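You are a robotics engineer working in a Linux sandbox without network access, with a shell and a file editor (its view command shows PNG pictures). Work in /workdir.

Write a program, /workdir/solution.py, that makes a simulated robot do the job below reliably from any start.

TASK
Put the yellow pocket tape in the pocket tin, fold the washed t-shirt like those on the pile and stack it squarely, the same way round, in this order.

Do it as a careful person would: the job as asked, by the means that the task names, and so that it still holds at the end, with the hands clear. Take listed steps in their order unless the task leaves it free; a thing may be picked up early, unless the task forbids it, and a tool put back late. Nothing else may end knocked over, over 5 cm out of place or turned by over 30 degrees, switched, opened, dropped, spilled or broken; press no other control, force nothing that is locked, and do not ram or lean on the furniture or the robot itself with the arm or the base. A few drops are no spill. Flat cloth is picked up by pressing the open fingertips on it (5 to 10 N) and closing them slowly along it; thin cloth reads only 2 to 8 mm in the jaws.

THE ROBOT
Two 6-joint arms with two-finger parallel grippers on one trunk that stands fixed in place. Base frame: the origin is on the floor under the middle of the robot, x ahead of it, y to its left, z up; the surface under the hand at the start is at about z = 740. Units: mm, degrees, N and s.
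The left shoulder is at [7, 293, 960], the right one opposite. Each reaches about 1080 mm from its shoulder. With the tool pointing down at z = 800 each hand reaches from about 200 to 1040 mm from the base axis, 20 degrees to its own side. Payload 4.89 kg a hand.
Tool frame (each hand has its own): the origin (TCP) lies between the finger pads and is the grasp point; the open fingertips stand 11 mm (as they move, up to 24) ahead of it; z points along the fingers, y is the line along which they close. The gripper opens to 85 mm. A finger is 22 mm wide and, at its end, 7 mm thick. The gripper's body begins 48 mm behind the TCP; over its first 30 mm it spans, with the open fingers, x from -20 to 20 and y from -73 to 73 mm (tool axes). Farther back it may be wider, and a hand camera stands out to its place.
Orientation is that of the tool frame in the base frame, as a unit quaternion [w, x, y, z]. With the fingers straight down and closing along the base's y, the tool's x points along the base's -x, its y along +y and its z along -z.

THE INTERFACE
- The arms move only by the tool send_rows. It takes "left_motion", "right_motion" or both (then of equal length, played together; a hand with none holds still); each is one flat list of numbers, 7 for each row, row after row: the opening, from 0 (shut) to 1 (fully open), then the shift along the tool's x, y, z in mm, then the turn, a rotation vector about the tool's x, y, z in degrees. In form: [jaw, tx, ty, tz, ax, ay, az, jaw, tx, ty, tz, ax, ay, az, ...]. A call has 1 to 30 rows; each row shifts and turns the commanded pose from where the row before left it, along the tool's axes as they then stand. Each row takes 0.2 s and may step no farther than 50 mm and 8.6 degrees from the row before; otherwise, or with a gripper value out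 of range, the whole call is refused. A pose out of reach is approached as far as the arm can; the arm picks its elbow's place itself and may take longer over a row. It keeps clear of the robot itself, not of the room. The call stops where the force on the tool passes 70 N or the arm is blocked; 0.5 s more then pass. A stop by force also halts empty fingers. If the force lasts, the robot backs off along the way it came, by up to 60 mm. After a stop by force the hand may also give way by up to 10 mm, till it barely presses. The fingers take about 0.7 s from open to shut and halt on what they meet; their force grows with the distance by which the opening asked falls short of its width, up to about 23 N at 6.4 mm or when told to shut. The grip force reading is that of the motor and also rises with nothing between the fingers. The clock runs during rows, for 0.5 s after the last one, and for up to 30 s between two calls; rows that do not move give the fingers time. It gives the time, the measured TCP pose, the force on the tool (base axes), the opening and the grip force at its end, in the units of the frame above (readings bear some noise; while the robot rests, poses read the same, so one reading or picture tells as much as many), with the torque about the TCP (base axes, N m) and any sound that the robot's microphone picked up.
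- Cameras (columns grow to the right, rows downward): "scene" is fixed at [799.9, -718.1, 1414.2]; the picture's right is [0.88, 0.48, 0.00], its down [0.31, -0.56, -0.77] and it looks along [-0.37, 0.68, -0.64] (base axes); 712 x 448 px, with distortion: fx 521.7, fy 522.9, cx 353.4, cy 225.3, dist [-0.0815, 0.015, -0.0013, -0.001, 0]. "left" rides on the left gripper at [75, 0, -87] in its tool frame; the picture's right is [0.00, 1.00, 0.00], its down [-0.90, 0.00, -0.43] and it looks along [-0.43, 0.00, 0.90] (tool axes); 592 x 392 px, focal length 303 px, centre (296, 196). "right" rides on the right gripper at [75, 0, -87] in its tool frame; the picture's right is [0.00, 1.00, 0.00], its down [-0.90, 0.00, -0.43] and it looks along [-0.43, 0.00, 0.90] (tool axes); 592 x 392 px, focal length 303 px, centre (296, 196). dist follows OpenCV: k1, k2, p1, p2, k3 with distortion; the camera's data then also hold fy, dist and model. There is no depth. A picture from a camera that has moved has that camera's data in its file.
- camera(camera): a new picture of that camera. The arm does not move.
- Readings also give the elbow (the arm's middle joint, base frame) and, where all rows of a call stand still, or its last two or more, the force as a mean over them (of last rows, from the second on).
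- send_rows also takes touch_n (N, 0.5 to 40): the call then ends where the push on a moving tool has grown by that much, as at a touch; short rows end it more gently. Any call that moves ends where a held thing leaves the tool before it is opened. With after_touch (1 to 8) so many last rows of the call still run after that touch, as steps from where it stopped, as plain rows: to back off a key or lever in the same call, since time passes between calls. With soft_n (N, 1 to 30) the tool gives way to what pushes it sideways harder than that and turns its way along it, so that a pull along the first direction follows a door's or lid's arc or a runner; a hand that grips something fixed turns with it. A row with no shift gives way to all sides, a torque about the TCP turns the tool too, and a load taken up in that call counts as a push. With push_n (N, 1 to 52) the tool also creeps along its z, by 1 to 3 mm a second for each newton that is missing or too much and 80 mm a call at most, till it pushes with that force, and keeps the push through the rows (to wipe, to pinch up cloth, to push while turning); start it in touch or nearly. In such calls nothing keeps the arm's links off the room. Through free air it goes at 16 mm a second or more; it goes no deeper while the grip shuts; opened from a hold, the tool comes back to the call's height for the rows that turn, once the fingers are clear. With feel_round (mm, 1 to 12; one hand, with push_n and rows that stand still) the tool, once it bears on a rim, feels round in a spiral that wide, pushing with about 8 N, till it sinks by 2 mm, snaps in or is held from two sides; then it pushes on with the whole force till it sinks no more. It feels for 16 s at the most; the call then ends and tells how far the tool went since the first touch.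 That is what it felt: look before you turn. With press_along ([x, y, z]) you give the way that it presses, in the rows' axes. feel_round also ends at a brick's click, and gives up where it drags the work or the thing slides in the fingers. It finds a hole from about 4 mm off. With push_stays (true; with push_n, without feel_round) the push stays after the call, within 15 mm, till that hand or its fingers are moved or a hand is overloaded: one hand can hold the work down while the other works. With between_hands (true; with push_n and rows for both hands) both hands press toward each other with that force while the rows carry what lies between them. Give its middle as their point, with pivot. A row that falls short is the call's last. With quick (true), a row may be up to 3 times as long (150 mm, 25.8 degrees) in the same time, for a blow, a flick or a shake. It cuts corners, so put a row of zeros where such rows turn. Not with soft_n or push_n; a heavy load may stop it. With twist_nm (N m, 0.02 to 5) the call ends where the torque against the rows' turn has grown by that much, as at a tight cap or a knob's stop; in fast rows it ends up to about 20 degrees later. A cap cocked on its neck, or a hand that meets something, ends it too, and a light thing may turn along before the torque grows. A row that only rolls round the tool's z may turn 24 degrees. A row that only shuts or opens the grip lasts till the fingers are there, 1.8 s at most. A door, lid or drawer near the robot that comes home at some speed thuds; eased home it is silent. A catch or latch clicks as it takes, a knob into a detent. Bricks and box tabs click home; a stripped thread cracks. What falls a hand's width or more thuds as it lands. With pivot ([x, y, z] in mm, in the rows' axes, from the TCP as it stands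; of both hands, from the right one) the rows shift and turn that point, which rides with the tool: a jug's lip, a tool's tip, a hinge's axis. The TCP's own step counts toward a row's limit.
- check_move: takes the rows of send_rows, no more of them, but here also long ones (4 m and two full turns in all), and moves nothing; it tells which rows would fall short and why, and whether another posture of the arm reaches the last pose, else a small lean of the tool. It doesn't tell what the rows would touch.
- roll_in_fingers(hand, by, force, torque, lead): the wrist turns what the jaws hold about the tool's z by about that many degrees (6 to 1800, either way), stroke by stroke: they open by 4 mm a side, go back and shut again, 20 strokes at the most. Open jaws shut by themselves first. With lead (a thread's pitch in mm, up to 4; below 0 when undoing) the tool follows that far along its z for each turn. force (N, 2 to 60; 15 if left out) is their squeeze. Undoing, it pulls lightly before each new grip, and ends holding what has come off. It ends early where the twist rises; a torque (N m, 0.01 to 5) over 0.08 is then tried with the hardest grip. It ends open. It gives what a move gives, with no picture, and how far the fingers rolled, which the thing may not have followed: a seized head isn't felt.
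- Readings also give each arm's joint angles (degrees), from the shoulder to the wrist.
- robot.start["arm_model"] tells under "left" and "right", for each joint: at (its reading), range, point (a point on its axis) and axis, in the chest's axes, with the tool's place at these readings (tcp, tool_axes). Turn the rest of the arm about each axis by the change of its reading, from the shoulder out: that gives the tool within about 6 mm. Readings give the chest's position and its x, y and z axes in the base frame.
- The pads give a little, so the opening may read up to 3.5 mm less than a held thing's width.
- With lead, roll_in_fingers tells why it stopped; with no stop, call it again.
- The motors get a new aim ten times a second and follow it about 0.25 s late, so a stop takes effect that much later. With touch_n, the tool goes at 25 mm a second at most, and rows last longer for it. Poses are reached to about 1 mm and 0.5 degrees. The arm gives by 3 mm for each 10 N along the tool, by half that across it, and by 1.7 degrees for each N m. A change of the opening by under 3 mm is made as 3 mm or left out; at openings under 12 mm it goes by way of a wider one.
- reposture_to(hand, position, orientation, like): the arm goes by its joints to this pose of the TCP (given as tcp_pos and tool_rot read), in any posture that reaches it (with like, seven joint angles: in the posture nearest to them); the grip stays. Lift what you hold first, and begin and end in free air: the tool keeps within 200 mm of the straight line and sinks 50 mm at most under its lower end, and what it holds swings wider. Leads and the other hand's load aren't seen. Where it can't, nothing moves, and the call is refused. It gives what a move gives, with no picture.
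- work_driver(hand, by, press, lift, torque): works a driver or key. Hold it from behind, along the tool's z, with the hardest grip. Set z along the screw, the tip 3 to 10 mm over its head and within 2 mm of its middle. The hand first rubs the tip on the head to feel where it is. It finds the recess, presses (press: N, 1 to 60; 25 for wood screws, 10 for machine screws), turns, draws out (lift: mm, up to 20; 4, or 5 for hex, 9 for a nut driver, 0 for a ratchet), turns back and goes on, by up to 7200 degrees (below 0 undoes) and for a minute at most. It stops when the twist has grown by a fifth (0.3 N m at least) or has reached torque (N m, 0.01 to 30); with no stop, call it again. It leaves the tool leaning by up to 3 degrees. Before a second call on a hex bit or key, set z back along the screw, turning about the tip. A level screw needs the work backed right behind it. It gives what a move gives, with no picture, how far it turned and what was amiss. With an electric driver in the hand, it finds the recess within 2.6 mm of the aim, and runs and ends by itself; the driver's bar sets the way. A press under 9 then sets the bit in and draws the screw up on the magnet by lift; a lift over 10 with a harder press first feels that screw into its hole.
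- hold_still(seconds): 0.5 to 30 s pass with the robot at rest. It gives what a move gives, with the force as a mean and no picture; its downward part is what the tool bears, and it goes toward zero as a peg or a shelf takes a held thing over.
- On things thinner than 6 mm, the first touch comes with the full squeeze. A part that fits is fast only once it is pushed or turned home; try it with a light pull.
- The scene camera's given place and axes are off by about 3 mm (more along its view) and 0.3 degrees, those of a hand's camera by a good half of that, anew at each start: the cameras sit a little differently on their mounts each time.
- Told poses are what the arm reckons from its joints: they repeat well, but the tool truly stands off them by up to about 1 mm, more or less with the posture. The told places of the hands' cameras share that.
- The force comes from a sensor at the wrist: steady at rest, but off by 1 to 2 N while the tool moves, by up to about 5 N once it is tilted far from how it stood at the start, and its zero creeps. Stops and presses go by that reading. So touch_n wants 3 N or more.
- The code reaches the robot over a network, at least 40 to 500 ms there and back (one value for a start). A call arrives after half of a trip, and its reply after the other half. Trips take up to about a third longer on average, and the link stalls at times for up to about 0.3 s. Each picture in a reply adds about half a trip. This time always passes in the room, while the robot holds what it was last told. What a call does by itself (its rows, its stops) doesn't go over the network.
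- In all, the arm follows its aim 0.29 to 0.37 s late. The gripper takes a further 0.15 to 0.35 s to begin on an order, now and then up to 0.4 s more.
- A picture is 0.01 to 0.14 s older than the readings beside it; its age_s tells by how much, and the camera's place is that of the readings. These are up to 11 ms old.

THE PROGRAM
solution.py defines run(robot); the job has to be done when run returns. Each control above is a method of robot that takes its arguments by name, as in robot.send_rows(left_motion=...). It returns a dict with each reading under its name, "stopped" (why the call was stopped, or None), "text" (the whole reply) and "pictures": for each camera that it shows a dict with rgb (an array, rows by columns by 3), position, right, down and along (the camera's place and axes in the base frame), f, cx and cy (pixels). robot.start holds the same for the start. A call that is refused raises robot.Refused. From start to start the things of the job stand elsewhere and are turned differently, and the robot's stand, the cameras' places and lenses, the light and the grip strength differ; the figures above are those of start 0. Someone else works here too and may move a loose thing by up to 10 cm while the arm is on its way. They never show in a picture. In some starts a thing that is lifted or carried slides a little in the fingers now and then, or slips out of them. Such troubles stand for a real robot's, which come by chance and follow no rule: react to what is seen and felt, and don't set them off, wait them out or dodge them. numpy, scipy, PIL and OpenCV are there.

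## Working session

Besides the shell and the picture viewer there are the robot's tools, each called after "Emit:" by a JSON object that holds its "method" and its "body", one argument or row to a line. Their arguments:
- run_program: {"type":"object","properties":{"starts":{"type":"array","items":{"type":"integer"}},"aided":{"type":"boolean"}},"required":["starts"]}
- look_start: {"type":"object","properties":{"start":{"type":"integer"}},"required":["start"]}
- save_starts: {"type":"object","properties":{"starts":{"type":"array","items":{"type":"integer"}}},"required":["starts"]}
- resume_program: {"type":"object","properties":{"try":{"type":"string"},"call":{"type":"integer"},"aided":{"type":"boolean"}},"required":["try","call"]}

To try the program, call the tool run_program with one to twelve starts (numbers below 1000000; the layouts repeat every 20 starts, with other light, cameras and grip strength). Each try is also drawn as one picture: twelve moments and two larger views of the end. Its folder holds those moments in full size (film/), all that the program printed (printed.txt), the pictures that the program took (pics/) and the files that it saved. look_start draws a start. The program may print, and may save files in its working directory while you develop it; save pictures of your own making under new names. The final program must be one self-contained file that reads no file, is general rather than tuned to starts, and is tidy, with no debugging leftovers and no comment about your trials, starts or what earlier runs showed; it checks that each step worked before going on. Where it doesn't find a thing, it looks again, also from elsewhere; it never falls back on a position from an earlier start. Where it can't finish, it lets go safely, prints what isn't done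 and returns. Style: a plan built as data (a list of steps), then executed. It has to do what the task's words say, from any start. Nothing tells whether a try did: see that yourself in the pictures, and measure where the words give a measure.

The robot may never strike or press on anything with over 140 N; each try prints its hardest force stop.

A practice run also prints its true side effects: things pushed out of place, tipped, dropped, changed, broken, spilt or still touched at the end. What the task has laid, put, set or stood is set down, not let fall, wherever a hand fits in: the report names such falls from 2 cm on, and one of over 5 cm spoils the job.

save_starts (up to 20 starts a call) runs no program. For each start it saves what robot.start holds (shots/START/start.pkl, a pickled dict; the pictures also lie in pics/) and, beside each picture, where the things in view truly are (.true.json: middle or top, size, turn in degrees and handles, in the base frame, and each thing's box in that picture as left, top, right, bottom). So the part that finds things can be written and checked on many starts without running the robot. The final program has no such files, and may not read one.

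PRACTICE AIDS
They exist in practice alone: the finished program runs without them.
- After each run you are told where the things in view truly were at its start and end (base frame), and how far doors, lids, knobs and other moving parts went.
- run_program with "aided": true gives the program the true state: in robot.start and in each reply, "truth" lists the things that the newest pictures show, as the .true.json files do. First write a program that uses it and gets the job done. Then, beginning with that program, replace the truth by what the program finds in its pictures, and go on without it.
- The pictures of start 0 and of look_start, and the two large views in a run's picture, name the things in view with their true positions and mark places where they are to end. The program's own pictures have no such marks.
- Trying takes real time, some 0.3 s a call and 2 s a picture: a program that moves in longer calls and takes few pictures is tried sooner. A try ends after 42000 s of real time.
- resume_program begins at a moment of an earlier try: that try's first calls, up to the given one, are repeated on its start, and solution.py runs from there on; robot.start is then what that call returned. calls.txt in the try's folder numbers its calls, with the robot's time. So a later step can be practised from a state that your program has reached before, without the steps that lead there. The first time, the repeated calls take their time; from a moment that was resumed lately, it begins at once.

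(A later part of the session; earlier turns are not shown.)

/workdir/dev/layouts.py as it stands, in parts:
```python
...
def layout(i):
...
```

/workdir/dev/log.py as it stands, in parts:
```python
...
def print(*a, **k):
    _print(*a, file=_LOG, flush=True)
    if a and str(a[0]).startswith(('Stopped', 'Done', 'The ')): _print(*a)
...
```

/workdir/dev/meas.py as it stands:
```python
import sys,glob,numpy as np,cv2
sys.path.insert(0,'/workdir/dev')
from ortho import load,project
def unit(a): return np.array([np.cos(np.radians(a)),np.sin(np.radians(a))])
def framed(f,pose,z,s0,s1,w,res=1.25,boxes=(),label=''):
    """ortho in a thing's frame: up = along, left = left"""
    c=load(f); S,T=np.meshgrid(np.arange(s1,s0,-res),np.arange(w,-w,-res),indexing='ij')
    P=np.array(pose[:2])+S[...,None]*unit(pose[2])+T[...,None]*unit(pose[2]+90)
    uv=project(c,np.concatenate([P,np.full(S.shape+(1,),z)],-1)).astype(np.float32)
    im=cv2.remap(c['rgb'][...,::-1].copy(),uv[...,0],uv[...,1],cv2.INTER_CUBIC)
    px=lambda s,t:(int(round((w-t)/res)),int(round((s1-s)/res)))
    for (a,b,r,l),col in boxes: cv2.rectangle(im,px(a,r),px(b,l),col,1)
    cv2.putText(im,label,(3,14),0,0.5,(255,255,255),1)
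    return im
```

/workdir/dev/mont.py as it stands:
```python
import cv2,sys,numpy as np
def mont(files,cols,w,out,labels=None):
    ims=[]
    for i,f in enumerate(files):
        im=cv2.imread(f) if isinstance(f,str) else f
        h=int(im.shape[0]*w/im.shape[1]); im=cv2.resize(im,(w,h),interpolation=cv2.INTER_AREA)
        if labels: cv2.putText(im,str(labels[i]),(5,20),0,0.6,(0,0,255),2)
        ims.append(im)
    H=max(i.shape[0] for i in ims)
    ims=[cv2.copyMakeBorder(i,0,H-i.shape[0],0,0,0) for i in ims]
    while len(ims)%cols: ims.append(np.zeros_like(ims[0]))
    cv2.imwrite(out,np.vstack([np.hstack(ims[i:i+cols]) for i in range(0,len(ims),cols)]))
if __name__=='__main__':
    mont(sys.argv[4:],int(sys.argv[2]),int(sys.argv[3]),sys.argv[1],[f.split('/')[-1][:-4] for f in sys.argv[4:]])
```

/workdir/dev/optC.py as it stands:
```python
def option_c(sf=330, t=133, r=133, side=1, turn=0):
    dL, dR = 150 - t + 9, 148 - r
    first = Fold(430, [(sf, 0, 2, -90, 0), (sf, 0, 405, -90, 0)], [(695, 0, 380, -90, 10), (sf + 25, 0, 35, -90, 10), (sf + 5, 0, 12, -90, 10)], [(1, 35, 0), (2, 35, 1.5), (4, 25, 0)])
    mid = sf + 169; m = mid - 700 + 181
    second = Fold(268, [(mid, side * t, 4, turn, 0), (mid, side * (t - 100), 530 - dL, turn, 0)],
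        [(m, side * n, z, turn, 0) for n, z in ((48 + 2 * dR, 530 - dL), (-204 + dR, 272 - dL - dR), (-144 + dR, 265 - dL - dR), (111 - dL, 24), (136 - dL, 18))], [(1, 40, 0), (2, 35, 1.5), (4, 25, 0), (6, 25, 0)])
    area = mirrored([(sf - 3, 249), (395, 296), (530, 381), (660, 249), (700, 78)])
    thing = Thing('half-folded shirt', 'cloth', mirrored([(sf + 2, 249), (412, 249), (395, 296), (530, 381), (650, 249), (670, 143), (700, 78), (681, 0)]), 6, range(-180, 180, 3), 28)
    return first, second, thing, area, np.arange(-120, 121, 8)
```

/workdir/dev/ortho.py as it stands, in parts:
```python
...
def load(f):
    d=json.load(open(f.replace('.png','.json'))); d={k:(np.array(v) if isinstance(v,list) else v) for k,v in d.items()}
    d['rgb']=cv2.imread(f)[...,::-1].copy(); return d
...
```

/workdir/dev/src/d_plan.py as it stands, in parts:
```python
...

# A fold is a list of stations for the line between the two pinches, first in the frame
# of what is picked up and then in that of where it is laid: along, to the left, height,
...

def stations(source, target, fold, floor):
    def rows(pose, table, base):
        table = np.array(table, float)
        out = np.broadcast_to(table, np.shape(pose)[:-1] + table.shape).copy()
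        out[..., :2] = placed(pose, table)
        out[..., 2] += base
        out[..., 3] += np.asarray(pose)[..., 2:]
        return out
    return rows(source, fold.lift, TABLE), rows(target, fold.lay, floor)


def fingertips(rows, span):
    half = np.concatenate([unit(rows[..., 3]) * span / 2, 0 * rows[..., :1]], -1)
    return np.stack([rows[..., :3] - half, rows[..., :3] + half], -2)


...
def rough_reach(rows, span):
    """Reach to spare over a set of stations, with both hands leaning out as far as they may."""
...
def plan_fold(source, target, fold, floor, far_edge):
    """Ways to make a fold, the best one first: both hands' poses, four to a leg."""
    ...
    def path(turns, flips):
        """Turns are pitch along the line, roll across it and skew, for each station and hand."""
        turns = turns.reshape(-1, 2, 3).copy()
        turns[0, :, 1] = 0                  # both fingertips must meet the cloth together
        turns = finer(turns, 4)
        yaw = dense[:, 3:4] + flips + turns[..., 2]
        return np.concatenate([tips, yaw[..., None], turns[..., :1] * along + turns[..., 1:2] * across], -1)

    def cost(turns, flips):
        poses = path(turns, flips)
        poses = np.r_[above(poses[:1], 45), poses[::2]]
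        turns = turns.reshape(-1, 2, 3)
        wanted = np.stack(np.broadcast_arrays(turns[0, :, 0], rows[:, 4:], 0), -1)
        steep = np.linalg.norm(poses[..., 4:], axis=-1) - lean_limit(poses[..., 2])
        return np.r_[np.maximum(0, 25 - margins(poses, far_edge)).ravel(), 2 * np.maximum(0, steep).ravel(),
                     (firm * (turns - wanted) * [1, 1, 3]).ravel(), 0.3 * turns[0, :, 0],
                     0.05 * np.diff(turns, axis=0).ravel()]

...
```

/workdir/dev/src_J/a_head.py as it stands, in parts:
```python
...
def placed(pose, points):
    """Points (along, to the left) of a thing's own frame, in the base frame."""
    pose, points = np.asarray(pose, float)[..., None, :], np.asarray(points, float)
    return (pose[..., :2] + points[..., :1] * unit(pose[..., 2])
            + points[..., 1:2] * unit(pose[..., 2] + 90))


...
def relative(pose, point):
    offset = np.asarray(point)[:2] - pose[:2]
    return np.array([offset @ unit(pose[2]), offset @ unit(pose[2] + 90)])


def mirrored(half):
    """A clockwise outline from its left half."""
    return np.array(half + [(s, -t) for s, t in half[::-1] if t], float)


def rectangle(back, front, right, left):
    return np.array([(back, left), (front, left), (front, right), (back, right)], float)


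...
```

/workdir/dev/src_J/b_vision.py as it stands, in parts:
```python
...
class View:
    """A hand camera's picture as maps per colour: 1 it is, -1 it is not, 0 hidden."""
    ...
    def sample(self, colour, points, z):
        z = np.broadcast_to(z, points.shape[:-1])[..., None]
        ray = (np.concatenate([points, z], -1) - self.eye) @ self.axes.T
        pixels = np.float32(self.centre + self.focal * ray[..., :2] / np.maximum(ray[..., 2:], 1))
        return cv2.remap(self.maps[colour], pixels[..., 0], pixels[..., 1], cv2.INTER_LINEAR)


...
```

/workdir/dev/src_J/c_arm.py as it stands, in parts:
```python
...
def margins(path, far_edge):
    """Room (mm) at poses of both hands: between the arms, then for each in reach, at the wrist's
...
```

Emit:
{"method": "run_program", "body": {
  "starts": [1002,1022,1042,1062,1082,1102,1122,1142,1162,1182,1202,1222],
  "aided": true
}}

```text
start 1002: the program ran to its end; ended at 203 s after 75 calls; force stops 0; side effects: wj crew pile was pushed out of place; picture: runs/019_start1002/film.png
truly, at the start (base frame, mm): yellow pocket tape middle [413.0, 112.0, 753.0], turned -76.0 degrees; pocket tin top [571.0, 213.0, 743.0], turned -98.0 degrees; washed orange crew t-shirt middle [655.0, -240.0, 742.0], its own corners (two of the hem, then the upper outer ends) [[288.0, 9.0, 742.0], [288.0, -489.0, 742.0], [838.0, -602.0, 741.0], [837.0, 122.0, 741.0]], the middle of its top edge [969.0, -240.0, 742.0], 100% lying open; pocket tin middle [571.0, 213.0, 754.0], turned -8.0 degrees
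truly, at the end (base frame, mm): yellow pocket tape middle [571.0, 214.0, 757.0], turned -8.0 degrees; pocket tin top [571.0, 213.0, 743.0], turned -98.0 degrees; washed orange crew t-shirt middle [503.0, -410.0, 811.0], its own corners (two of the hem, then the upper outer ends) [[639.0, -364.0, 800.0], [629.0, -425.0, 800.0], [543.0, -353.0, 800.0], [575.0, -460.0, 815.0]], the middle of its top edge [684.0, -398.0, 800.0], 28% lying open; folded orange crew t-shirt middle [523.0, -399.0, 789.0], turned -88.0 degrees; folded orange crew t-shirt middle [532.0, -399.0, 769.0], turned -86.0 degrees; folded orange crew t-shirt middle [537.0, -403.0, 749.0], turned -88.0 degrees; pocket tin middle [571.0, 213.0, 754.0], turned -8.0 degrees
Done.

start 1022: the program ran to its end; ended at 248 s after 77 calls; force stops 0; side effects: wj crew pile was pushed out of place; picture: runs/019_start1022/film.png
truly, at the start (base frame, mm): yellow pocket tape middle [413.0, 112.0, 753.0], turned -76.0 degrees; pocket tin top [571.0, 213.0, 743.0], turned -98.0 degrees; washed orange crew t-shirt middle [655.0, -240.0, 742.0], its own corners (two of the hem, then the upper outer ends) [[288.0, 9.0, 742.0], [288.0, -489.0, 742.0], [837.0, -602.0, 741.0], [837.0, 122.0, 741.0]], the middle of its top edge [968.0, -240.0, 742.0], 100% lying open; pocket tin middle [571.0, 213.0, 754.0], turned -8.0 degrees
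truly, at the end (base frame, mm): yellow pocket tape middle [570.0, 214.0, 757.0], turned -8.0 degrees; pocket tin top [571.0, 213.0, 743.0], turned -98.0 degrees; washed orange crew t-shirt middle [403.0, -366.0, 810.0], its own corners (two of the hem, then the upper outer ends) [[555.0, -326.0, 800.0], [521.0, -412.0, 800.0], [451.0, -328.0, 800.0], [450.0, -415.0, 814.0]], the middle of its top edge [589.0, -356.0, 800.0], 29% lying open; folded orange crew t-shirt middle [433.0, -358.0, 789.0], turned -89.0 degrees; folded orange crew t-shirt middle [442.0, -360.0, 769.0], turned -88.0 degrees; folded orange crew t-shirt middle [449.0, -361.0, 749.0], turned -89.0 degrees; pocket tin middle [571.0, 213.0, 754.0], turned -8.0 degrees
Done.

start 1042: the program ran to its end; ended at 214 s after 76 calls; force stops 0; side effects: wj crew pile was pushed out of place; picture: runs/019_start1042/film.png
truly, at the start (base frame, mm): yellow pocket tape middle [413.0, 112.0, 753.0], turned -76.0 degrees; pocket tin top [571.0, 213.0, 743.0], turned -98.0 degrees; washed orange crew t-shirt middle [655.0, -240.0, 742.0], its own corners (two of the hem, then the upper outer ends) [[288.0, 9.0, 742.0], [288.0, -489.0, 742.0], [837.0, -602.0, 741.0], [837.0, 122.0, 741.0]], the middle of its top edge [968.0, -240.0, 742.0], 100% lying open; pocket tin middle [571.0, 213.0, 754.0], turned -8.0 degrees
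truly, at the end (base frame, mm): yellow pocket tape middle [569.0, 215.0, 757.0], turned -8.0 degrees; pocket tin top [571.0, 213.0, 743.0], turned -98.0 degrees; washed orange crew t-shirt middle [441.0, -420.0, 808.0], its own corners (two of the hem, then the upper outer ends) [[577.0, -391.0, 800.0], [557.0, -502.0, 800.0], [509.0, -388.0, 800.0], [494.0, -478.0, 811.0]], the middle of its top edge [617.0, -461.0, 800.0], 28% lying open; folded orange crew t-shirt middle [501.0, -400.0, 789.0], turned -90.0 degrees; folded orange crew t-shirt middle [510.0, -403.0, 769.0], turned -89.0 degrees; folded orange crew t-shirt middle [517.0, -404.0, 749.0], turned -91.0 degrees; pocket tin middle [571.0, 213.0, 754.0], turned -8.0 degrees
Done.

start 1062: the program ran to its end; ended at 234 s after 78 calls; force stops 0; side effects: wj crew pile was pushed out of place; picture: runs/019_start1062/film.png
truly, at the start (base frame, mm): yellow pocket tape middle [413.0, 112.0, 753.0], turned -76.0 degrees; pocket tin top [571.0, 213.0, 743.0], turned -98.0 degrees; washed orange crew t-shirt middle [655.0, -240.0, 742.0], its own corners (two of the hem, then the upper outer ends) [[288.0, 9.0, 742.0], [288.0, -489.0, 742.0], [837.0, -602.0, 741.0], [837.0, 122.0, 741.0]], the middle of its top edge [968.0, -240.0, 742.0], 100% lying open; pocket tin middle [571.0, 213.0, 754.0], turned -8.0 degrees
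truly, at the end (base frame, mm): yellow pocket tape middle [568.0, 214.0, 757.0], turned -8.0 degrees; pocket tin top [571.0, 213.0, 743.0], turned -98.0 degrees; washed orange crew t-shirt middle [468.0, -417.0, 811.0], its own corners (two of the hem, then the upper outer ends) [[609.0, -355.0, 800.0], [612.0, -450.0, 800.0], [522.0, -358.0, 800.0], [530.0, -455.0, 808.0]], the middle of its top edge [647.0, -420.0, 800.0], 28% lying open; folded orange crew t-shirt middle [497.0, -401.0, 789.0], turned -88.0 degrees; folded orange crew t-shirt middle [506.0, -401.0, 769.0], turned -87.0 degrees; folded orange crew t-shirt middle [512.0, -404.0, 749.0], turned -88.0 degrees; pocket tin middle [571.0, 213.0, 754.0], turned -8.0 degrees
Done.

start 1082: the program ran to its end; ended at 169 s after 52 calls; force stops 0; side effects: wj crew pile was pushed out of place; picture: runs/019_start1082/film.png
truly, at the start (base frame, mm): yellow pocket tape middle [413.0, 112.0, 753.0], turned -76.0 degrees; pocket tin top [571.0, 213.0, 743.0], turned -98.0 degrees; washed orange crew t-shirt middle [655.0, -240.0, 742.0], its own corners (two of the hem, then the upper outer ends) [[288.0, 9.0, 742.0], [288.0, -489.0, 742.0], [837.0, -602.0, 741.0], [837.0, 122.0, 741.0]], the middle of its top edge [968.0, -240.0, 742.0], 100% lying open; pocket tin middle [571.0, 213.0, 754.0], turned -8.0 degrees
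truly, at the end (base frame, mm): yellow pocket tape middle [572.0, 212.0, 757.0], turned -8.0 degrees; pocket tin top [571.0, 213.0, 743.0], turned -98.0 degrees; washed orange crew t-shirt middle [643.0, -20.0, 747.0], its own corners (two of the hem, then the upper outer ends) [[891.0, -110.0, 742.0], [419.0, -150.0, 741.0], [388.0, -64.0, 741.0], [899.0, -77.0, 741.0]], the middle of its top edge [650.0, -207.0, 742.0], 53% lying open; pocket tin middle [571.0, 213.0, 754.0], turned -8.0 degrees; folded orange crew t-shirt middle [471.0, -401.0, 789.0], turned -88.0 degrees; folded orange crew t-shirt middle [486.0, -404.0, 749.0], turned -89.0 degrees; folded orange crew t-shirt middle [480.0, -402.0, 769.0], turned -87.0 degrees
Stopped: the hands cannot both follow the fold

start 1102: the program ran to its end; ended at 229 s after 76 calls; force stops 0; side effects: wj crew pile was pushed out of place; picture: runs/019_start1102/film.png
truly, at the start (base frame, mm): yellow pocket tape middle [413.0, 112.0, 753.0], turned -76.0 degrees; pocket tin top [571.0, 213.0, 743.0], turned -98.0 degrees; washed orange crew t-shirt middle [655.0, -240.0, 742.0], its own corners (two of the hem, then the upper outer ends) [[288.0, 9.0, 742.0], [288.0, -489.0, 742.0], [838.0, -602.0, 741.0], [837.0, 122.0, 741.0]], the middle of its top edge [969.0, -240.0, 742.0], 100% lying open; pocket tin middle [571.0, 213.0, 754.0], turned -8.0 degrees
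truly, at the end (base frame, mm): yellow pocket tape middle [570.0, 212.0, 757.0], turned -8.0 degrees; pocket tin top [571.0, 213.0, 743.0], turned -98.0 degrees; washed orange crew t-shirt middle [463.0, -407.0, 812.0], its own corners (two of the hem, then the upper outer ends) [[596.0, -372.0, 800.0], [576.0, -449.0, 800.0], [513.0, -372.0, 800.0], [517.0, -464.0, 820.0]], the middle of its top edge [656.0, -398.0, 800.0], 29% lying open; folded orange crew t-shirt middle [497.0, -399.0, 789.0], turned -88.0 degrees; folded orange crew t-shirt middle [506.0, -400.0, 769.0], turned -87.0 degrees; folded orange crew t-shirt middle [512.0, -403.0, 749.0], turned -88.0 degrees; pocket tin middle [571.0, 213.0, 754.0], turned -8.0 degrees
Done.

start 1122: the program ran to its end; ended at 219 s after 72 calls; force stops 0; side effects: wj crew pile was pushed out of place; wj crew tee is still touched; picture: runs/019_start1122/film.png
truly, at the start (base frame, mm): yellow pocket tape middle [413.0, 112.0, 753.0], turned -76.0 degrees; pocket tin top [571.0, 213.0, 743.0], turned -98.0 degrees; washed orange crew t-shirt middle [655.0, -240.0, 742.0], its own corners (two of the hem, then the upper outer ends) [[288.0, 9.0, 742.0], [288.0, -489.0, 742.0], [838.0, -602.0, 741.0], [837.0, 122.0, 741.0]], the middle of its top edge [969.0, -240.0, 742.0], 100% lying open; pocket tin middle [571.0, 213.0, 754.0], turned -8.0 degrees
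truly, at the end (base frame, mm): yellow pocket tape middle [571.0, 212.0, 757.0], turned -8.0 degrees; pocket tin top [571.0, 213.0, 743.0], turned -98.0 degrees; washed orange crew t-shirt middle [396.0, -376.0, 809.0], its own corners (two of the hem, then the upper outer ends) [[547.0, -335.0, 800.0], [528.0, -437.0, 800.0], [453.0, -334.0, 800.0], [455.0, -426.0, 807.0]], the middle of its top edge [578.0, -388.0, 800.0], 29% lying open; folded orange crew t-shirt middle [434.0, -359.0, 789.0], turned -88.0 degrees; folded orange crew t-shirt middle [444.0, -361.0, 769.0], turned -87.0 degrees; folded orange crew t-shirt middle [450.0, -362.0, 749.0], turned -89.0 degrees; pocket tin middle [571.0, 213.0, 754.0], turned -8.0 degrees
Stopped: an arm fell short of its aim

start 1142: the program ran to its end; ended at 218 s after 78 calls; force stops 0; side effects: wj crew pile was pushed out of place; picture: runs/019_start1142/film.png
truly, at the start (base frame, mm): yellow pocket tape middle [413.0, 112.0, 753.0], turned -76.0 degrees; pocket tin top [571.0, 213.0, 743.0], turned -98.0 degrees; washed orange crew t-shirt middle [655.0, -240.0, 742.0], its own corners (two of the hem, then the upper outer ends) [[288.0, 9.0, 742.0], [288.0, -489.0, 742.0], [837.0, -602.0, 741.0], [837.0, 122.0, 741.0]], the middle of its top edge [968.0, -240.0, 742.0], 100% lying open; pocket tin middle [571.0, 213.0, 754.0], turned -8.0 degrees
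truly, at the end (base frame, mm): yellow pocket tape middle [571.0, 213.0, 757.0], turned -8.0 degrees; pocket tin top [571.0, 213.0, 743.0], turned -98.0 degrees; washed orange crew t-shirt middle [491.0, -411.0, 811.0], its own corners (two of the hem, then the upper outer ends) [[635.0, -369.0, 800.0], [606.0, -446.0, 800.0], [546.0, -367.0, 800.0], [553.0, -460.0, 809.0]], the middle of its top edge [680.0, -407.0, 800.0], 29% lying open; folded orange crew t-shirt middle [522.0, -394.0, 789.0], turned -88.0 degrees; folded orange crew t-shirt middle [531.0, -395.0, 769.0], turned -87.0 degrees; folded orange crew t-shirt middle [536.0, -399.0, 749.0], turned -89.0 degrees; pocket tin middle [571.0, 213.0, 754.0], turned -8.0 degrees
Done.

start 1162: the program ran to its end; ended at 224 s after 75 calls; force stops 0; side effects: wj crew pile was pushed out of place; picture: runs/019_start1162/film.png
truly, at the start (base frame, mm): yellow pocket tape middle [413.0, 112.0, 753.0], turned -76.0 degrees; pocket tin top [571.0, 213.0, 743.0], turned -98.0 degrees; washed orange crew t-shirt middle [655.0, -240.0, 742.0], its own corners (two of the hem, then the upper outer ends) [[288.0, 9.0, 742.0], [288.0, -489.0, 742.0], [837.0, -602.0, 741.0], [837.0, 122.0, 741.0]], the middle of its top edge [968.0, -240.0, 742.0], 100% lying open; pocket tin middle [571.0, 213.0, 754.0], turned -8.0 degrees
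truly, at the end (base frame, mm): yellow pocket tape middle [573.0, 209.0, 757.0], turned -8.0 degrees; pocket tin top [571.0, 213.0, 743.0], turned -98.0 degrees; washed orange crew t-shirt middle [425.0, -406.0, 810.0], its own corners (two of the hem, then the upper outer ends) [[569.0, -354.0, 800.0], [574.0, -445.0, 800.0], [477.0, -365.0, 800.0], [481.0, -457.0, 809.0]], the middle of its top edge [605.0, -388.0, 801.0], 29% lying open; folded orange crew t-shirt middle [441.0, -397.0, 789.0], turned -88.0 degrees; folded orange crew t-shirt middle [450.0, -398.0, 769.0], turned -87.0 degrees; folded orange crew t-shirt middle [456.0, -400.0, 749.0], turned -89.0 degrees; pocket tin middle [571.0, 213.0, 754.0], turned -8.0 degrees
Done.

start 1182: the program ran to its end; ended at 221 s after 74 calls; force stops 0; side effects: wj crew pile was pushed out of place; picture: runs/019_start1182/film.png
truly, at the start (base frame, mm): yellow pocket tape middle [413.0, 112.0, 753.0], turned -76.0 degrees; pocket tin top [571.0, 213.0, 743.0], turned -98.0 degrees; washed orange crew t-shirt middle [655.0, -240.0, 742.0], its own corners (two of the hem, then the upper outer ends) [[288.0, 9.0, 742.0], [288.0, -489.0, 742.0], [838.0, -602.0, 741.0], [837.0, 122.0, 741.0]], the middle of its top edge [969.0, -240.0, 742.0], 100% lying open; pocket tin middle [571.0, 213.0, 754.0], turned -8.0 degrees
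truly, at the end (base frame, mm): yellow pocket tape middle [572.0, 211.0, 757.0], turned -7.0 degrees; pocket tin top [571.0, 213.0, 743.0], turned -98.0 degrees; washed orange crew t-shirt middle [478.0, -402.0, 811.0], its own corners (two of the hem, then the upper outer ends) [[618.0, -348.0, 800.0], [609.0, -435.0, 800.0], [517.0, -357.0, 800.0], [538.0, -444.0, 817.0]], the middle of its top edge [664.0, -393.0, 800.0], 29% lying open; folded orange crew t-shirt middle [498.0, -397.0, 789.0], turned -88.0 degrees; folded orange crew t-shirt middle [507.0, -398.0, 769.0], turned -87.0 degrees; folded orange crew t-shirt middle [512.0, -401.0, 749.0], turned -89.0 degrees; pocket tin middle [571.0, 213.0, 754.0], turned -8.0 degrees
Done.

start 1202: the program ran to its end; ended at 251 s after 72 calls; force stops 0; side effects: wj crew pile was pushed out of place; wj crew tee is still touched; picture: runs/019_start1202/film.png
truly, at the start (base frame, mm): yellow pocket tape middle [413.0, 112.0, 753.0], turned -76.0 degrees; pocket tin top [571.0, 213.0, 743.0], turned -98.0 degrees; washed orange crew t-shirt middle [655.0, -240.0, 742.0], its own corners (two of the hem, then the upper outer ends) [[288.0, 9.0, 742.0], [288.0, -489.0, 742.0], [838.0, -602.0, 741.0], [837.0, 122.0, 741.0]], the middle of its top edge [969.0, -240.0, 742.0], 100% lying open; pocket tin middle [571.0, 213.0, 754.0], turned -8.0 degrees
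truly, at the end (base frame, mm): yellow pocket tape middle [572.0, 213.0, 757.0], turned -8.0 degrees; pocket tin top [571.0, 213.0, 743.0], turned -98.0 degrees; washed orange crew t-shirt middle [386.0, -364.0, 808.0], its own corners (two of the hem, then the upper outer ends) [[543.0, -313.0, 806.0], [518.0, -435.0, 800.0], [435.0, -341.0, 801.0], [448.0, -412.0, 804.0]], the middle of its top edge [567.0, -363.0, 800.0], 30% lying open; folded orange crew t-shirt middle [424.0, -341.0, 789.0], turned -89.0 degrees; folded orange crew t-shirt middle [433.0, -343.0, 769.0], turned -88.0 degrees; folded orange crew t-shirt middle [440.0, -344.0, 749.0], turned -90.0 degrees; pocket tin middle [571.0, 213.0, 754.0], turned -8.0 degrees
Stopped: an arm fell short of its aim

start 1222: the program ran to its end; ended at 230 s after 79 calls; force stops 0; side effects: wj crew pile was pushed out of place; picture: runs/019_start1222/film.png
truly, at the start (base frame, mm): yellow pocket tape middle [413.0, 112.0, 753.0], turned -76.0 degrees; pocket tin top [571.0, 213.0, 743.0], turned -98.0 degrees; washed orange crew t-shirt middle [655.0, -240.0, 742.0], its own corners (two of the hem, then the upper outer ends) [[288.0, 9.0, 742.0], [288.0, -489.0, 742.0], [837.0, -602.0, 741.0], [837.0, 122.0, 741.0]], the middle of its top edge [968.0, -240.0, 742.0], 100% lying open; pocket tin middle [571.0, 213.0, 754.0], turned -8.0 degrees
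truly, at the end (base frame, mm): yellow pocket tape middle [573.0, 210.0, 757.0], turned -8.0 degrees; pocket tin top [571.0, 213.0, 743.0], turned -98.0 degrees; washed orange crew t-shirt middle [405.0, -388.0, 810.0], its own corners (two of the hem, then the upper outer ends) [[561.0, -331.0, 800.0], [544.0, -438.0, 800.0], [458.0, -338.0, 800.0], [466.0, -430.0, 807.0]], the middle of its top edge [584.0, -395.0, 800.0], 29% lying open; folded orange crew t-shirt middle [437.0, -364.0, 789.0], turned -89.0 degrees; folded orange crew t-shirt middle [447.0, -366.0, 769.0], turned -88.0 degrees; folded orange crew t-shirt middle [453.0, -367.0, 749.0], turned -90.0 degrees; pocket tin middle [571.0, 213.0, 754.0], turned -8.0 degrees
Done.
```

```bash
cd /workdir/dev; cat > pk2.py <<'E'
"""every set of packet views of runs: ortho top + right side view"""
import sys,glob,re,json,os,numpy as np,cv2
sys.path.insert(0,'/workdir/dev')
from meas import framed
from mont import mont
cells=[]
which=[int(c) for c in sys.argv[1]]
for run in sys.argv[2:]:
    d=f'/workdir/runs/{run}'; log=open(d+'/log.txt').read()
    poses=[eval(m) for m in re.findall(r'STACKPOSE (\[.*\])',log)]
    if not poses: continue
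    fs=sorted(glob.glob(d+'/pics/*t.png')); fs=fs[len(fs)-2*len(poses):]
    v=re.search(r'VARIANT (.*)',log); v=v.group(1) if v else ''
    for k in which:
        if k>=len(poses): cells.append(np.zeros((300,500,3),np.uint8)); continue
        a=framed(fs[2*k],poses[k],812,-240,210,195,1.5,[((-186,186,-143,143),(0,255,0))],run[9:]+' '+v)
        b=cv2.imread(fs[2*k+1])[110:370,110:530]; b=cv2.rotate(b,cv2.ROTATE_90_CLOCKWISE); b=cv2.resize(b,(186,300),interpolation=cv2.INTER_AREA)
        cells.append(np.hstack([a,b[:,::1]]))
W=cells[0].shape[1]; cells=[cv2.resize(c,(W,300)) for c in cells]
mont(cells,4 if len(which)>1 else 3,W,'/workdir/dev/a.png')
E
python pk2.py 0 $(ls ../runs | grep ^019); for r in ../runs/019*; do echo $(grep -E "VARIANT" $r/log.txt) $(grep -E "grip<pinch" $r/log.txt | grep -o "w[0-9.]*") $(grep HALF $r/log.txt | cut -c8-) $(grep "cloth final" $r/log.txt | grep -o "top [0-9.]*") $(grep INPILE $r/log.txt | grep -oE "\[[-0-9]+, [-0-9]+, [0-9]+\]\]"); done
```

```text
VARIANT 0 {'r': 125} w3.5 w3.8 w8.3 w8.0 planned [625.8 462.1 -88. ] seen [620.8 475.6 -87.5] top 861.0 top 849.0 [159, -2, 800]] [159, -3, 800]]
VARIANT 1 {} w4.0 w4.0 w7.9 w7.9 planned [ 333.8 -304. 16. ] seen [ 311.8 -297.2 14.3] top 848.0 top 848.0 [156, -2, 800]] [156, -2, 800]]
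VARIANT 2 {} w8.4 w4.4 w7.2 w6.8 planned [625.8 462.1 -88. ] seen [626.6 478.1 -88. ] top 841.0 top 832.0 [169, 6, 800]] [114, -61, 800]]
VARIANT 3 {} w4.0 w4.0 w6.8 w7.6 planned [637.8 462.1 -88. ] seen [636.1 475. -87.4] top 857.0 top 847.0 [160, -3, 800]] [147, -25, 800]]
VARIANT 4 {} w4.0 w4.0 planned [625.8 462.1 -88. ] seen [630.6 477.6 -87.9]
VARIANT 5 {} w4.0 w3.6 w8.0 w7.6 planned [625.8 462.1 -88. ] seen [629.3 481.4 -88.1] top 857.0 top 859.0 [158, -5, 800]] [158, -5, 800]]
VARIANT 6 {} w4.0 w4.0 w8.4 w8.0 planned [ 333.8 -284. 16. ] seen [ 320. -288. 15.8] top 838.0 [168, 5, 800]]
VARIANT 7 {'inset': 18} w4.0 w4.0 w8.0 w6.4 planned [618.8 462.1 -88. ] seen [622.4 481.4 -88.5] top 862.0 top 854.0 [169, 3, 800]] [156, -21, 800]]
VARIANT 8 {'inset': 75} w3.7 w4.0 w8.4 w6.5 planned [ 333.8 -284. 16. ] seen [ 317.5 -283.4 15.3] top 858.0 top 856.0 [165, 5, 801]] [165, 5, 801]]
VARIANT 9 {} w4.4 w4.0 w7.2 w6.0 planned [630.8 462.1 -88. ] seen [633.2 478.7 -88.4] top 846.0 top 844.0 [165, -1, 800]] [165, -1, 800]]
VARIANT 10 {'r': 149} w4.8 w4.1 w7.0 w8.9 planned [ 333.8 -284. 16. ] seen [ 325.8 -295.9 16.6] top 837.0 [159, 2, 800]]
VARIANT 11 {} w3.9 w3.9 w7.1 w7.1 planned [ 326.8 -284. 16. ] seen [ 318.5 -299.9 17.1] top 839.0 top 845.0 [160, 0, 800]] [142, -33, 800]]
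```

View /workdir/dev/a.png

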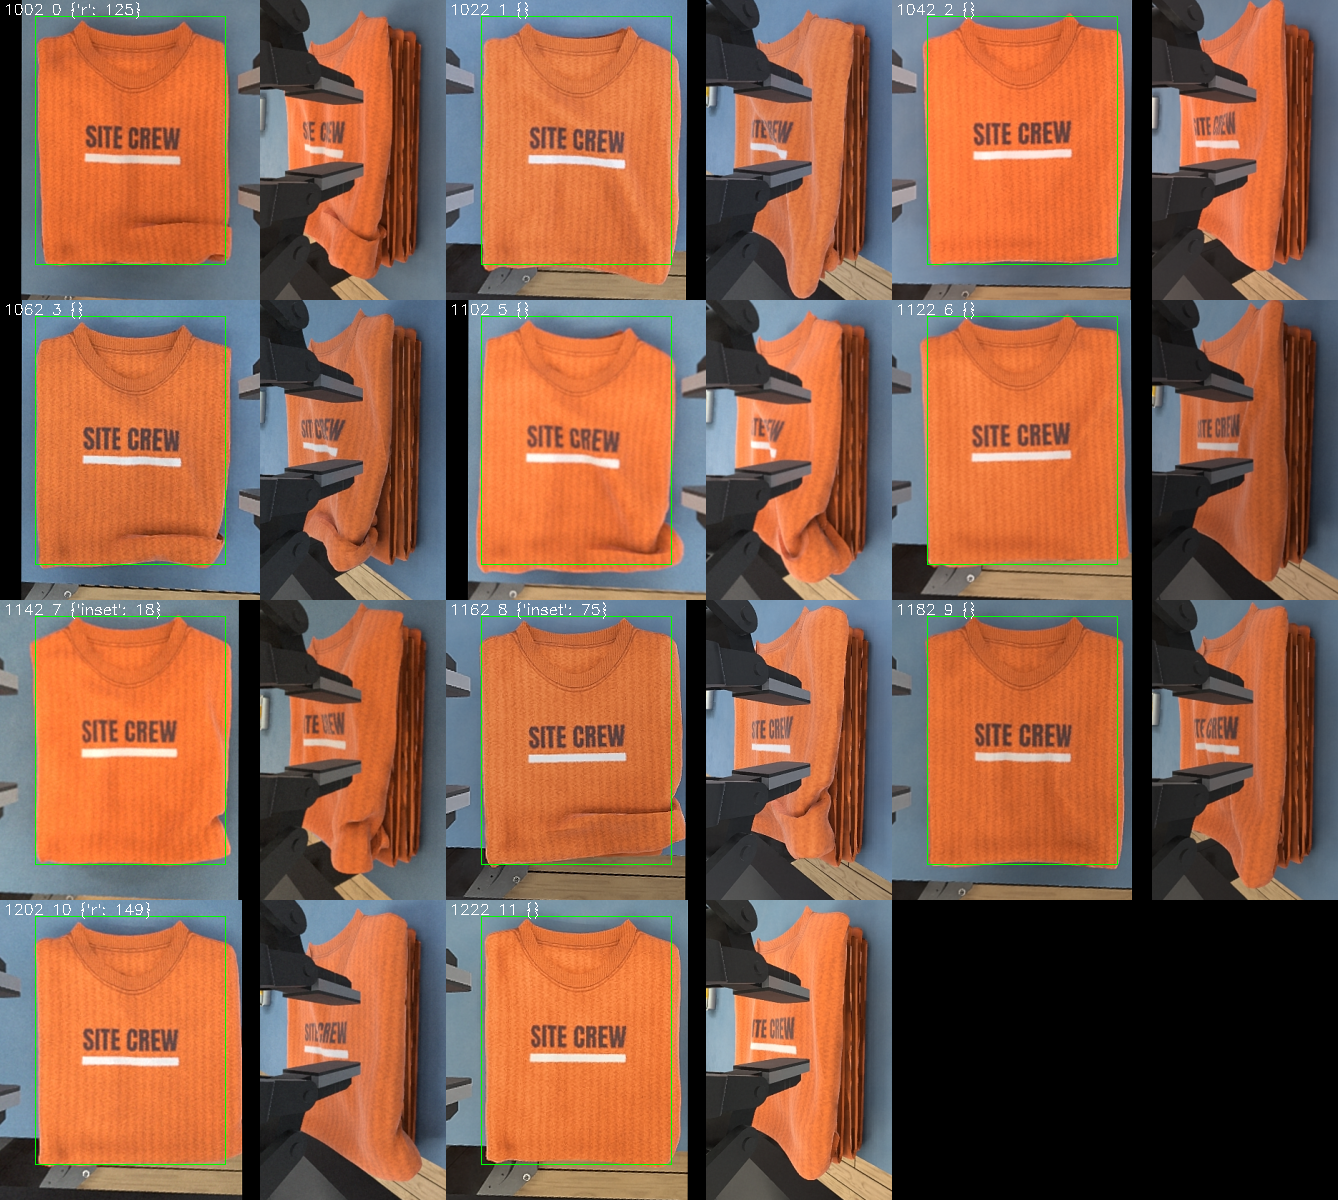

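```bash
cd /workdir/dev; cat layouts.py test_planC.py; python - <<'E'
from layouts import layout
for k in range(20): print(k,layout(k))
E
grep -E "CHECK|!!" ../runs/019_start1082/log.txt | cut -c1-420; tail -4 ../runs/019_start1122/log.txt | cut -c1-250
```

```text
import json,numpy as np
PILE={0:(518,-887,-93),1:(458,-738,-106),2:(561,-800,-89),3:(448,-759,-101),4:(541,-856,-89),5:(480,-746,-106),6:(587,-823,-94),7:(422,-690,-85),8:(584,-806,-90),9:(558,-677,-98),10:(541,-810,-101),11:(651,-755,-79),12:(481,-806,-87),13:(511,-608,-93),14:(516,-787,-86),15:(494,-649,-84),16:(533,-698,-96),17:(649,-924,-103),18:(610,-775,-89),19:(606,-827,-69)}
def layout(i):
    T={}
    for c in ['scene','left','right']:
        for t in json.load(open(f'/workdir/shots/{i}/pics/000_{c}.true.json'))['things']:
            if 'centre' in t: T[t['name'].split()[0]]=t
    cx,cy=T['washed']['centre'][:2]; hem=cx-367
    p=PILE.get(i,(hem+280,cy-510,-90))
    return dict(hem=hem,cy=cy,tin=(*T['pocket']['centre'][:2],T['pocket']['yaw']),pile=(p[0],p[1],p[2]+90))
import sys,pickle,time
exec(''.join(open(f'/workdir/dev/src/{f}.py').read() for f in ('a_head','b_vision','c_arm','d_plan'))+open('optC.py').read())
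from layouts import layout
np.set_printoptions(linewidth=200,suppress=True)
FIRST_FOLD,SECOND_FOLD,MIDWAY,MIDWAY_AREA,MIDWAY_HEADINGS=option_c()
for k in map(int,sys.argv[1:]):
    L=layout(k); t0=time.time()
    shirt=np.array([L['hem'],L['cy'],0.]); pile=np.array(L['pile'],float); far=L['hem']+757
    try: sides,strip,spot=plan_layout(shirt,np.array(L['tin'],float),pile,800,Edges(L['hem']-35,far,L['cy']+735))
    except (Trouble,ValueError) as e: print(k,L['hem'],L['cy'],'none',flush=True); continue
    cross=plan_fold(strip,spot,SECOND_FOLD,800,far)[0]; r=relative(pile,spot)
    print(k,L['hem'],L['cy'],'half',np.round(placed(strip,[(515,0)])[0]),strip[2],'left %.0f skew %.0f'%(r[1],np.degrees(np.arctan2(-r[0],r[1]))),'spot',np.round(spot),'min',[round(margins(P,far).min()) for P in (sides[0],cross)],'t %.0f'%(time.time()-t0),flush=True)
0 {'hem': 238.0, 'cy': -340.0, 'tin': (586.0, 75.0, 32.0), 'pile': (518, -887, -3)}
1 {'hem': 238.0, 'cy': -190.0, 'tin': (535.0, 206.0, -1.0), 'pile': (458, -738, -16)}
2 {'hem': 288.0, 'cy': -240.0, 'tin': (571.0, 213.0, -8.0), 'pile': (561, -800, 1)}
3 {'hem': 238.0, 'cy': -190.0, 'tin': (457.0, 156.0, 26.0), 'pile': (448, -759, -11)}
4 {'hem': 338.0, 'cy': -290.0, 'tin': (659.0, 160.0, 17.0), 'pile': (541, -856, 1)}
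5 {'hem': 238.0, 'cy': -190.0, 'tin': (521.0, 225.0, -8.0), 'pile': (480, -746, -16)}
6 {'hem': 288.0, 'cy': -240.0, 'tin': (566.0, 151.0, -25.0), 'pile': (587, -823, -4)}
7 {'hem': 238.0, 'cy': -190.0, 'tin': (487.0, 229.0, -36.0), 'pile': (422, -690, 5)}
8 {'hem': 338.0, 'cy': -290.0, 'tin': (571.0, 31.0, -11.0), 'pile': (584, -806, 0)}
9 {'hem': 338.0, 'cy': -140.0, 'tin': (513.0, 187.0, -17.0), 'pile': (558, -677, -8)}
10 {'hem': 288.0, 'cy': -240.0, 'tin': (539.0, 259.0, -28.0), 'pile': (541, -810, -11)}
11 {'hem': 388.0, 'cy': -190.0, 'tin': (662.0, 255.0, -32.0), 'pile': (651, -755, 11)}
12 {'hem': 288.0, 'cy': -290.0, 'tin': (540.0, 158.0, 32.0), 'pile': (481, -806, 3)}
13 {'hem': 338.0, 'cy': -140.0, 'tin': (565.0, 200.0, 9.0), 'pile': (511, -608, -3)}
14 {'hem': 338.0, 'cy': -240.0, 'tin': (663.0, 204.0, -30.0), 'pile': (516, -787, 4)}
15 {'hem': 288.0, 'cy': -140.0, 'tin': (596.0, 351.0, -4.0), 'pile': (494, -649, 6)}
16 {'hem': 338.0, 'cy': -190.0, 'tin': (558.0, 258.0, -6.0), 'pile': (533, -698, -6)}
17 {'hem': 338.0, 'cy': -340.0, 'tin': (550.0, 147.0, 9.0), 'pile': (649, -924, -13)}
18 {'hem': 338.0, 'cy': -190.0, 'tin': (567.0, 154.0, 18.0), 'pile': (610, -775, 1)}
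19 {'hem': 288.0, 'cy': -240.0, 'tin': (524.0, 89.0, 27.0), 'pile': (606, -827, 21)}
   CHECK [ 25.   24.9 140.6 197.  250.3 381.2 197.8 192.5 420.9 220.3 176.6] every row is in reach
   CHECK [ 23.7  -8.9 289.9 258.1 250.3 141.1  25.  214.5 248.2 214.2 351. ] left hand would fall short: row 13, 14, 15, 16, 17 (row 13: joint 3 at its end (1 is at the shoulder); short by 23.0 mm and 1.0 degrees; no clear posture reaches the last pose from here; it does with the tool turned by [-30.0, -1.0, 0.0] degrees about the base axes)
   CHECK [-30.2 -34.3 303.2 257.6 218.2 139.3  24.7 210.9 248.5 181.5 338.1] left hand would fall short: row 6, 7, 13, 14, 15, 16, 17, 18, 19, 20, 21 (row 6: joint 3 at its end (1 is at the shoulder); short by 58.0 mm and 12.0 degrees; no clear posture reaches the last pose from here; it does with the tool turned by [-22.0, 20.0, 1.0] degrees about the base axes) right hand would fall short: row 11, 12, 17 (row 11: t
219.0 (5016) _follow<move<fix                         | [ 289 -476  816    3    0    0] F[1 0 0] w25.6 
   !! right hand out of reach, approached as far as the arm can: row 8 (row 8: the arm would meet the robot's body; short by 10.0 mm and 0.0 degrees)
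Stopped: an arm fell short of its aim
Not done: fix; views
```

```bash
cd /workdir/dev; grep -l "another try" ../runs/*/log.txt ../runs/*/printed.txt 2>/dev/null; cp -r src src_018; python - <<'E'
s=open('src/d_plan.py').read()
a=s.index("# A fold is a list"); b=s.index("def stations")
s=s[:a]+'''# A fold gives stations for the line from the left hand's pinch to the right one's, first in the
# frame of what is picked up and then in that of where it is laid.  A station is the line's middle
# (along, to the left, height), its turn, its rise and the fingers' roll across it.  Each move names
# the station that it ends at, its step per row, and the seconds that the cloth then hangs at rest.
Fold = namedtuple('Fold', 'span lift lay moves opening thickness')
CROSS_FOLD = Fold(span=430,
                  lift=[(330, 0, 2, -90, 0, 0), (330, 0, 405, -90, 0, 0)],
                  lay=[(695, 0, 380, -90, 0, 10), (355, 0, 35, -90, 0, 10), (335, 0, 12, -90, 0, 10)],
                  moves=[(1, 35, 0), (2, 35, 1.5), (4, 25, 0)], opening=0.5, thickness=1.5)
SIDE_FOLDS = Fold(span=268,
                  lift=[(499, 137, 4, 0, 0, 0), (499, 37, 508, 0, 0, 0)],
                  lay=[(-14, 76, 508, 0, 0, 0), (4, -185, 232, 0, 16, 0), (4, -128, 222, 0, 16, 0),
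                       (-14, 89, 24, 0, 0, 0), (-14, 114, 18, 0, 0, 0)],
                  moves=[(1, 40, 0), (2, 35, 1.5), (6, 45, 0)], opening=0.7, thickness=5.3)
HALF_BODY = rectangle(325, 670, -249, 249)
HALF_AREA = mirrored([(325, 249), (395, 296), (530, 375), (660, 249), (700, 78)])
PILE_HALF = np.array([186.0, 143.0])
PUSH_SHARE = 0.85


'''+s[b:]
s=s.replace("0 * rows[..., :1]], -1)\n    return np.stack([rows[..., :3] - half","rows[..., 4:5] / 2], -1)\n    return np.stack([rows[..., :3] - half").replace("rows[:, 4:], 0), -1)","rows[:, 5:], 0), -1)")
open('src/d_plan.py','w').write(s)
E
cat > t6.py <<'E'
import sys,pickle,time
exec(''.join(open(f'/workdir/dev/src/{f}.py').read() for f in ('a_head','b_vision','c_arm','d_plan')))
np.set_printoptions(linewidth=200,suppress=True,precision=0)
def flip(f): return f._replace(lift=np.array(f.lift)*[1,-1,1,1,1,1],lay=np.array(f.lay)*[1,-1,1,1,1,1])
half=np.array([630,470,-88.])
for name,f in (('left',SIDE_FOLDS),('right',flip(SIDE_FOLDS))):
    for x in (380,450,520,600):
        ys=np.arange(-600,-100,10); sp=np.c_[0*ys+x,ys,0*ys]
        r=rough_reach(stations(half,sp,f,800)[1],f.span); y=ys[np.argmax(r>25)]
        t0=time.time(); P=plan_fold(half,np.array([x,y,0.]),f,800,1045)[0]
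        print(name,x,y,margins(P[6:],1045).min(0),'%.1f'%(time.time()-t0))
E
python t6.py
```

```text
left 380 -430 [-48.  -7. 295. 603. 238.  70. 124. 378. 444. 126. 282.] 4.8
left 450 -410 [ 25.  25. 302. 582. 250. 130.  62. 376. 399. 201. 334.] 3.8
left 520 -390 [ 25.  25. 319. 550. 250. 170.  39. 373. 364. 238. 403.] 3.7
left 600 -360 [ 20.  25. 333. 509. 250. 232.  29. 366. 305. 250. 477.] 4.4
right 380 -450 [ 15.  24. 293. 566. 251.  68.  76. 395. 459. 185. 297.] 5.6
right 450 -430 [ 25.  25. 300. 553. 251. 124.  93. 394. 434. 202. 335.] 4.1
right 520 -410 [ 24.  25. 319. 551. 251. 145.  72. 386. 392. 233. 399.] 3.3
right 600 -380 [ 25.  25. 333. 520. 251. 190.  62. 387. 312. 250. 478.] 4.1
```

```bash
cd /workdir/dev; cat views.py | head -30; cat > t7.py <<'E'
import sys,glob,re,json
exec(''.join(open(f'/workdir/dev/src/{f}.py').read() for f in ('a_head','b_vision')))
from PIL import Image
def view(f):
    c=json.load(open(f[:-4]+'.json')); c['rgb']=np.array(Image.open(f).convert('RGB')); return View(c)
def half_views(d):
    fs=sorted(glob.glob(d+'/pics/*.png')); sc=[i for i,f in enumerate(fs) if 'scene' in f][3]
    return [view(f) for f in fs[sc+1:sc+3]]
if __name__=='__main__':
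  acc=[];S,T=np.meshgrid(np.arange(740,290,-1.),np.arange(420,-420,-1.),indexing='ij')
  for d in sorted(glob.glob('/workdir/runs/019*'))+['/workdir/runs/018_start%d'%k for k in (2,14,16)]:
    log=open(d+'/log.txt').read(); m=re.search(r'HALF planned \[(.*?)\] seen \[(.*?)\]\n.*?(\[\[.*\]\])',log)
    plan,seen=(np.array(m.group(i).split(),float) for i in (1,2)); P=np.array(eval(m.group(3)))
    V=half_views(d); pts=placed(seen,np.stack([S,T],-1).reshape(-1,2)).reshape(*S.shape,2)
    L=np.array([v.sample('cloth',pts,748) for v in V]); acc.append(L.sum(0)/np.maximum(abs(L).sum(0),1))
    print(d[-8:],relative(plan,placed(seen,[(500,0)])[0]).round()-[500,0],round(seen[2]-plan[2],1),[relative(seen,p).round().astype(int).tolist() for p in P])
  A=np.mean(acc,0); im=cv2.cvtColor(np.uint8(A*127+127),cv2.COLOR_GRAY2BGR)
  o=mirrored([(332, 249), (412, 249), (395, 296), (530, 381), (650, 249), (670, 143), (700, 78), (681, 0)])
  im=cv2.resize(im,None,fx=1.6,fy=1.6); cv2.polylines(im,[np.int32(np.c_[420-o[:,1],740-o[:,0]]*1.6)],True,(0,0,255),1); cv2.imwrite('a.png',im)
E
python t7.py
```

```text
import pickle,numpy as np
def views(k):
    d=pickle.load(open(f'/workdir/runs/{"006" if k<12 else "008"}_start{k}/views.pkl','rb'))
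    for h in ('left','right'):
        d[h]={a:(np.array(v) if isinstance(v,list) else v) for a,v in d[h].items()}
    return d
tart1002 [-14.  -0.] 0.5 [[594, 243], [611, -223], [533, -249], [549, 255], [684, -1]]
tart1022 [-19.  -2.] -1.7 [[642, 245], [591, -204], [558, -258], [549, 275], [689, 5]]
tart1042 [-16.   1.] 0.0 [[594, 236], [582, -201], [534, -248], [567, 262], [685, -3]]
tart1062 [-13.   4.] 0.6 [[576, 226], [638, -241], [534, -256], [562, 255], [685, -3]]
tart1082 [-15.   6.] 0.1 [[597, 239], [619, -234], [532, -262], [564, 248], [685, -6]]
tart1102 [-19.   3.] -0.1 [[611, 252], [611, -241], [542, -257], [559, 225], [690, 1]]
tart1122 [-14.  -2.] -0.2 [[623, 224], [600, -195], [543, -255], [542, 263], [687, 0]]
tart1142 [-19.  -0.] -0.5 [[615, 247], [596, -194], [536, -258], [545, 250], [691, 0]]
tart1162 [-16.  -1.] -0.7 [[645, 247], [630, -222], [544, -264], [544, 264], [687, 0]]
tart1182 [-17.  -1.] -0.4 [[599, 245], [624, -215], [542, -252], [553, 254], [688, -1]]
tart1202 [-11.  -4.] 0.6 [[644, 241], [646, -240], [539, -252], [544, 274], [683, 2]]
tart1222 [-12.  -3.] 1.1 [[633, 244], [642, -242], [538, -253], [573, 267], [682, 1]]
8_start2 [-14.  -0.] 0.2 [[578, 241], [642, -236], [538, -254], [537, 253], [685, 3]]
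_start14 [-15.  -1.] 2.3 [[656, 229], [643, -245], [534, -256], [584, 267], [685, -5]]
_start16 [-14.   1.] 0.0 [[630, 240], [614, -217], [537, -248], [542, 246], [686, -1]]
```

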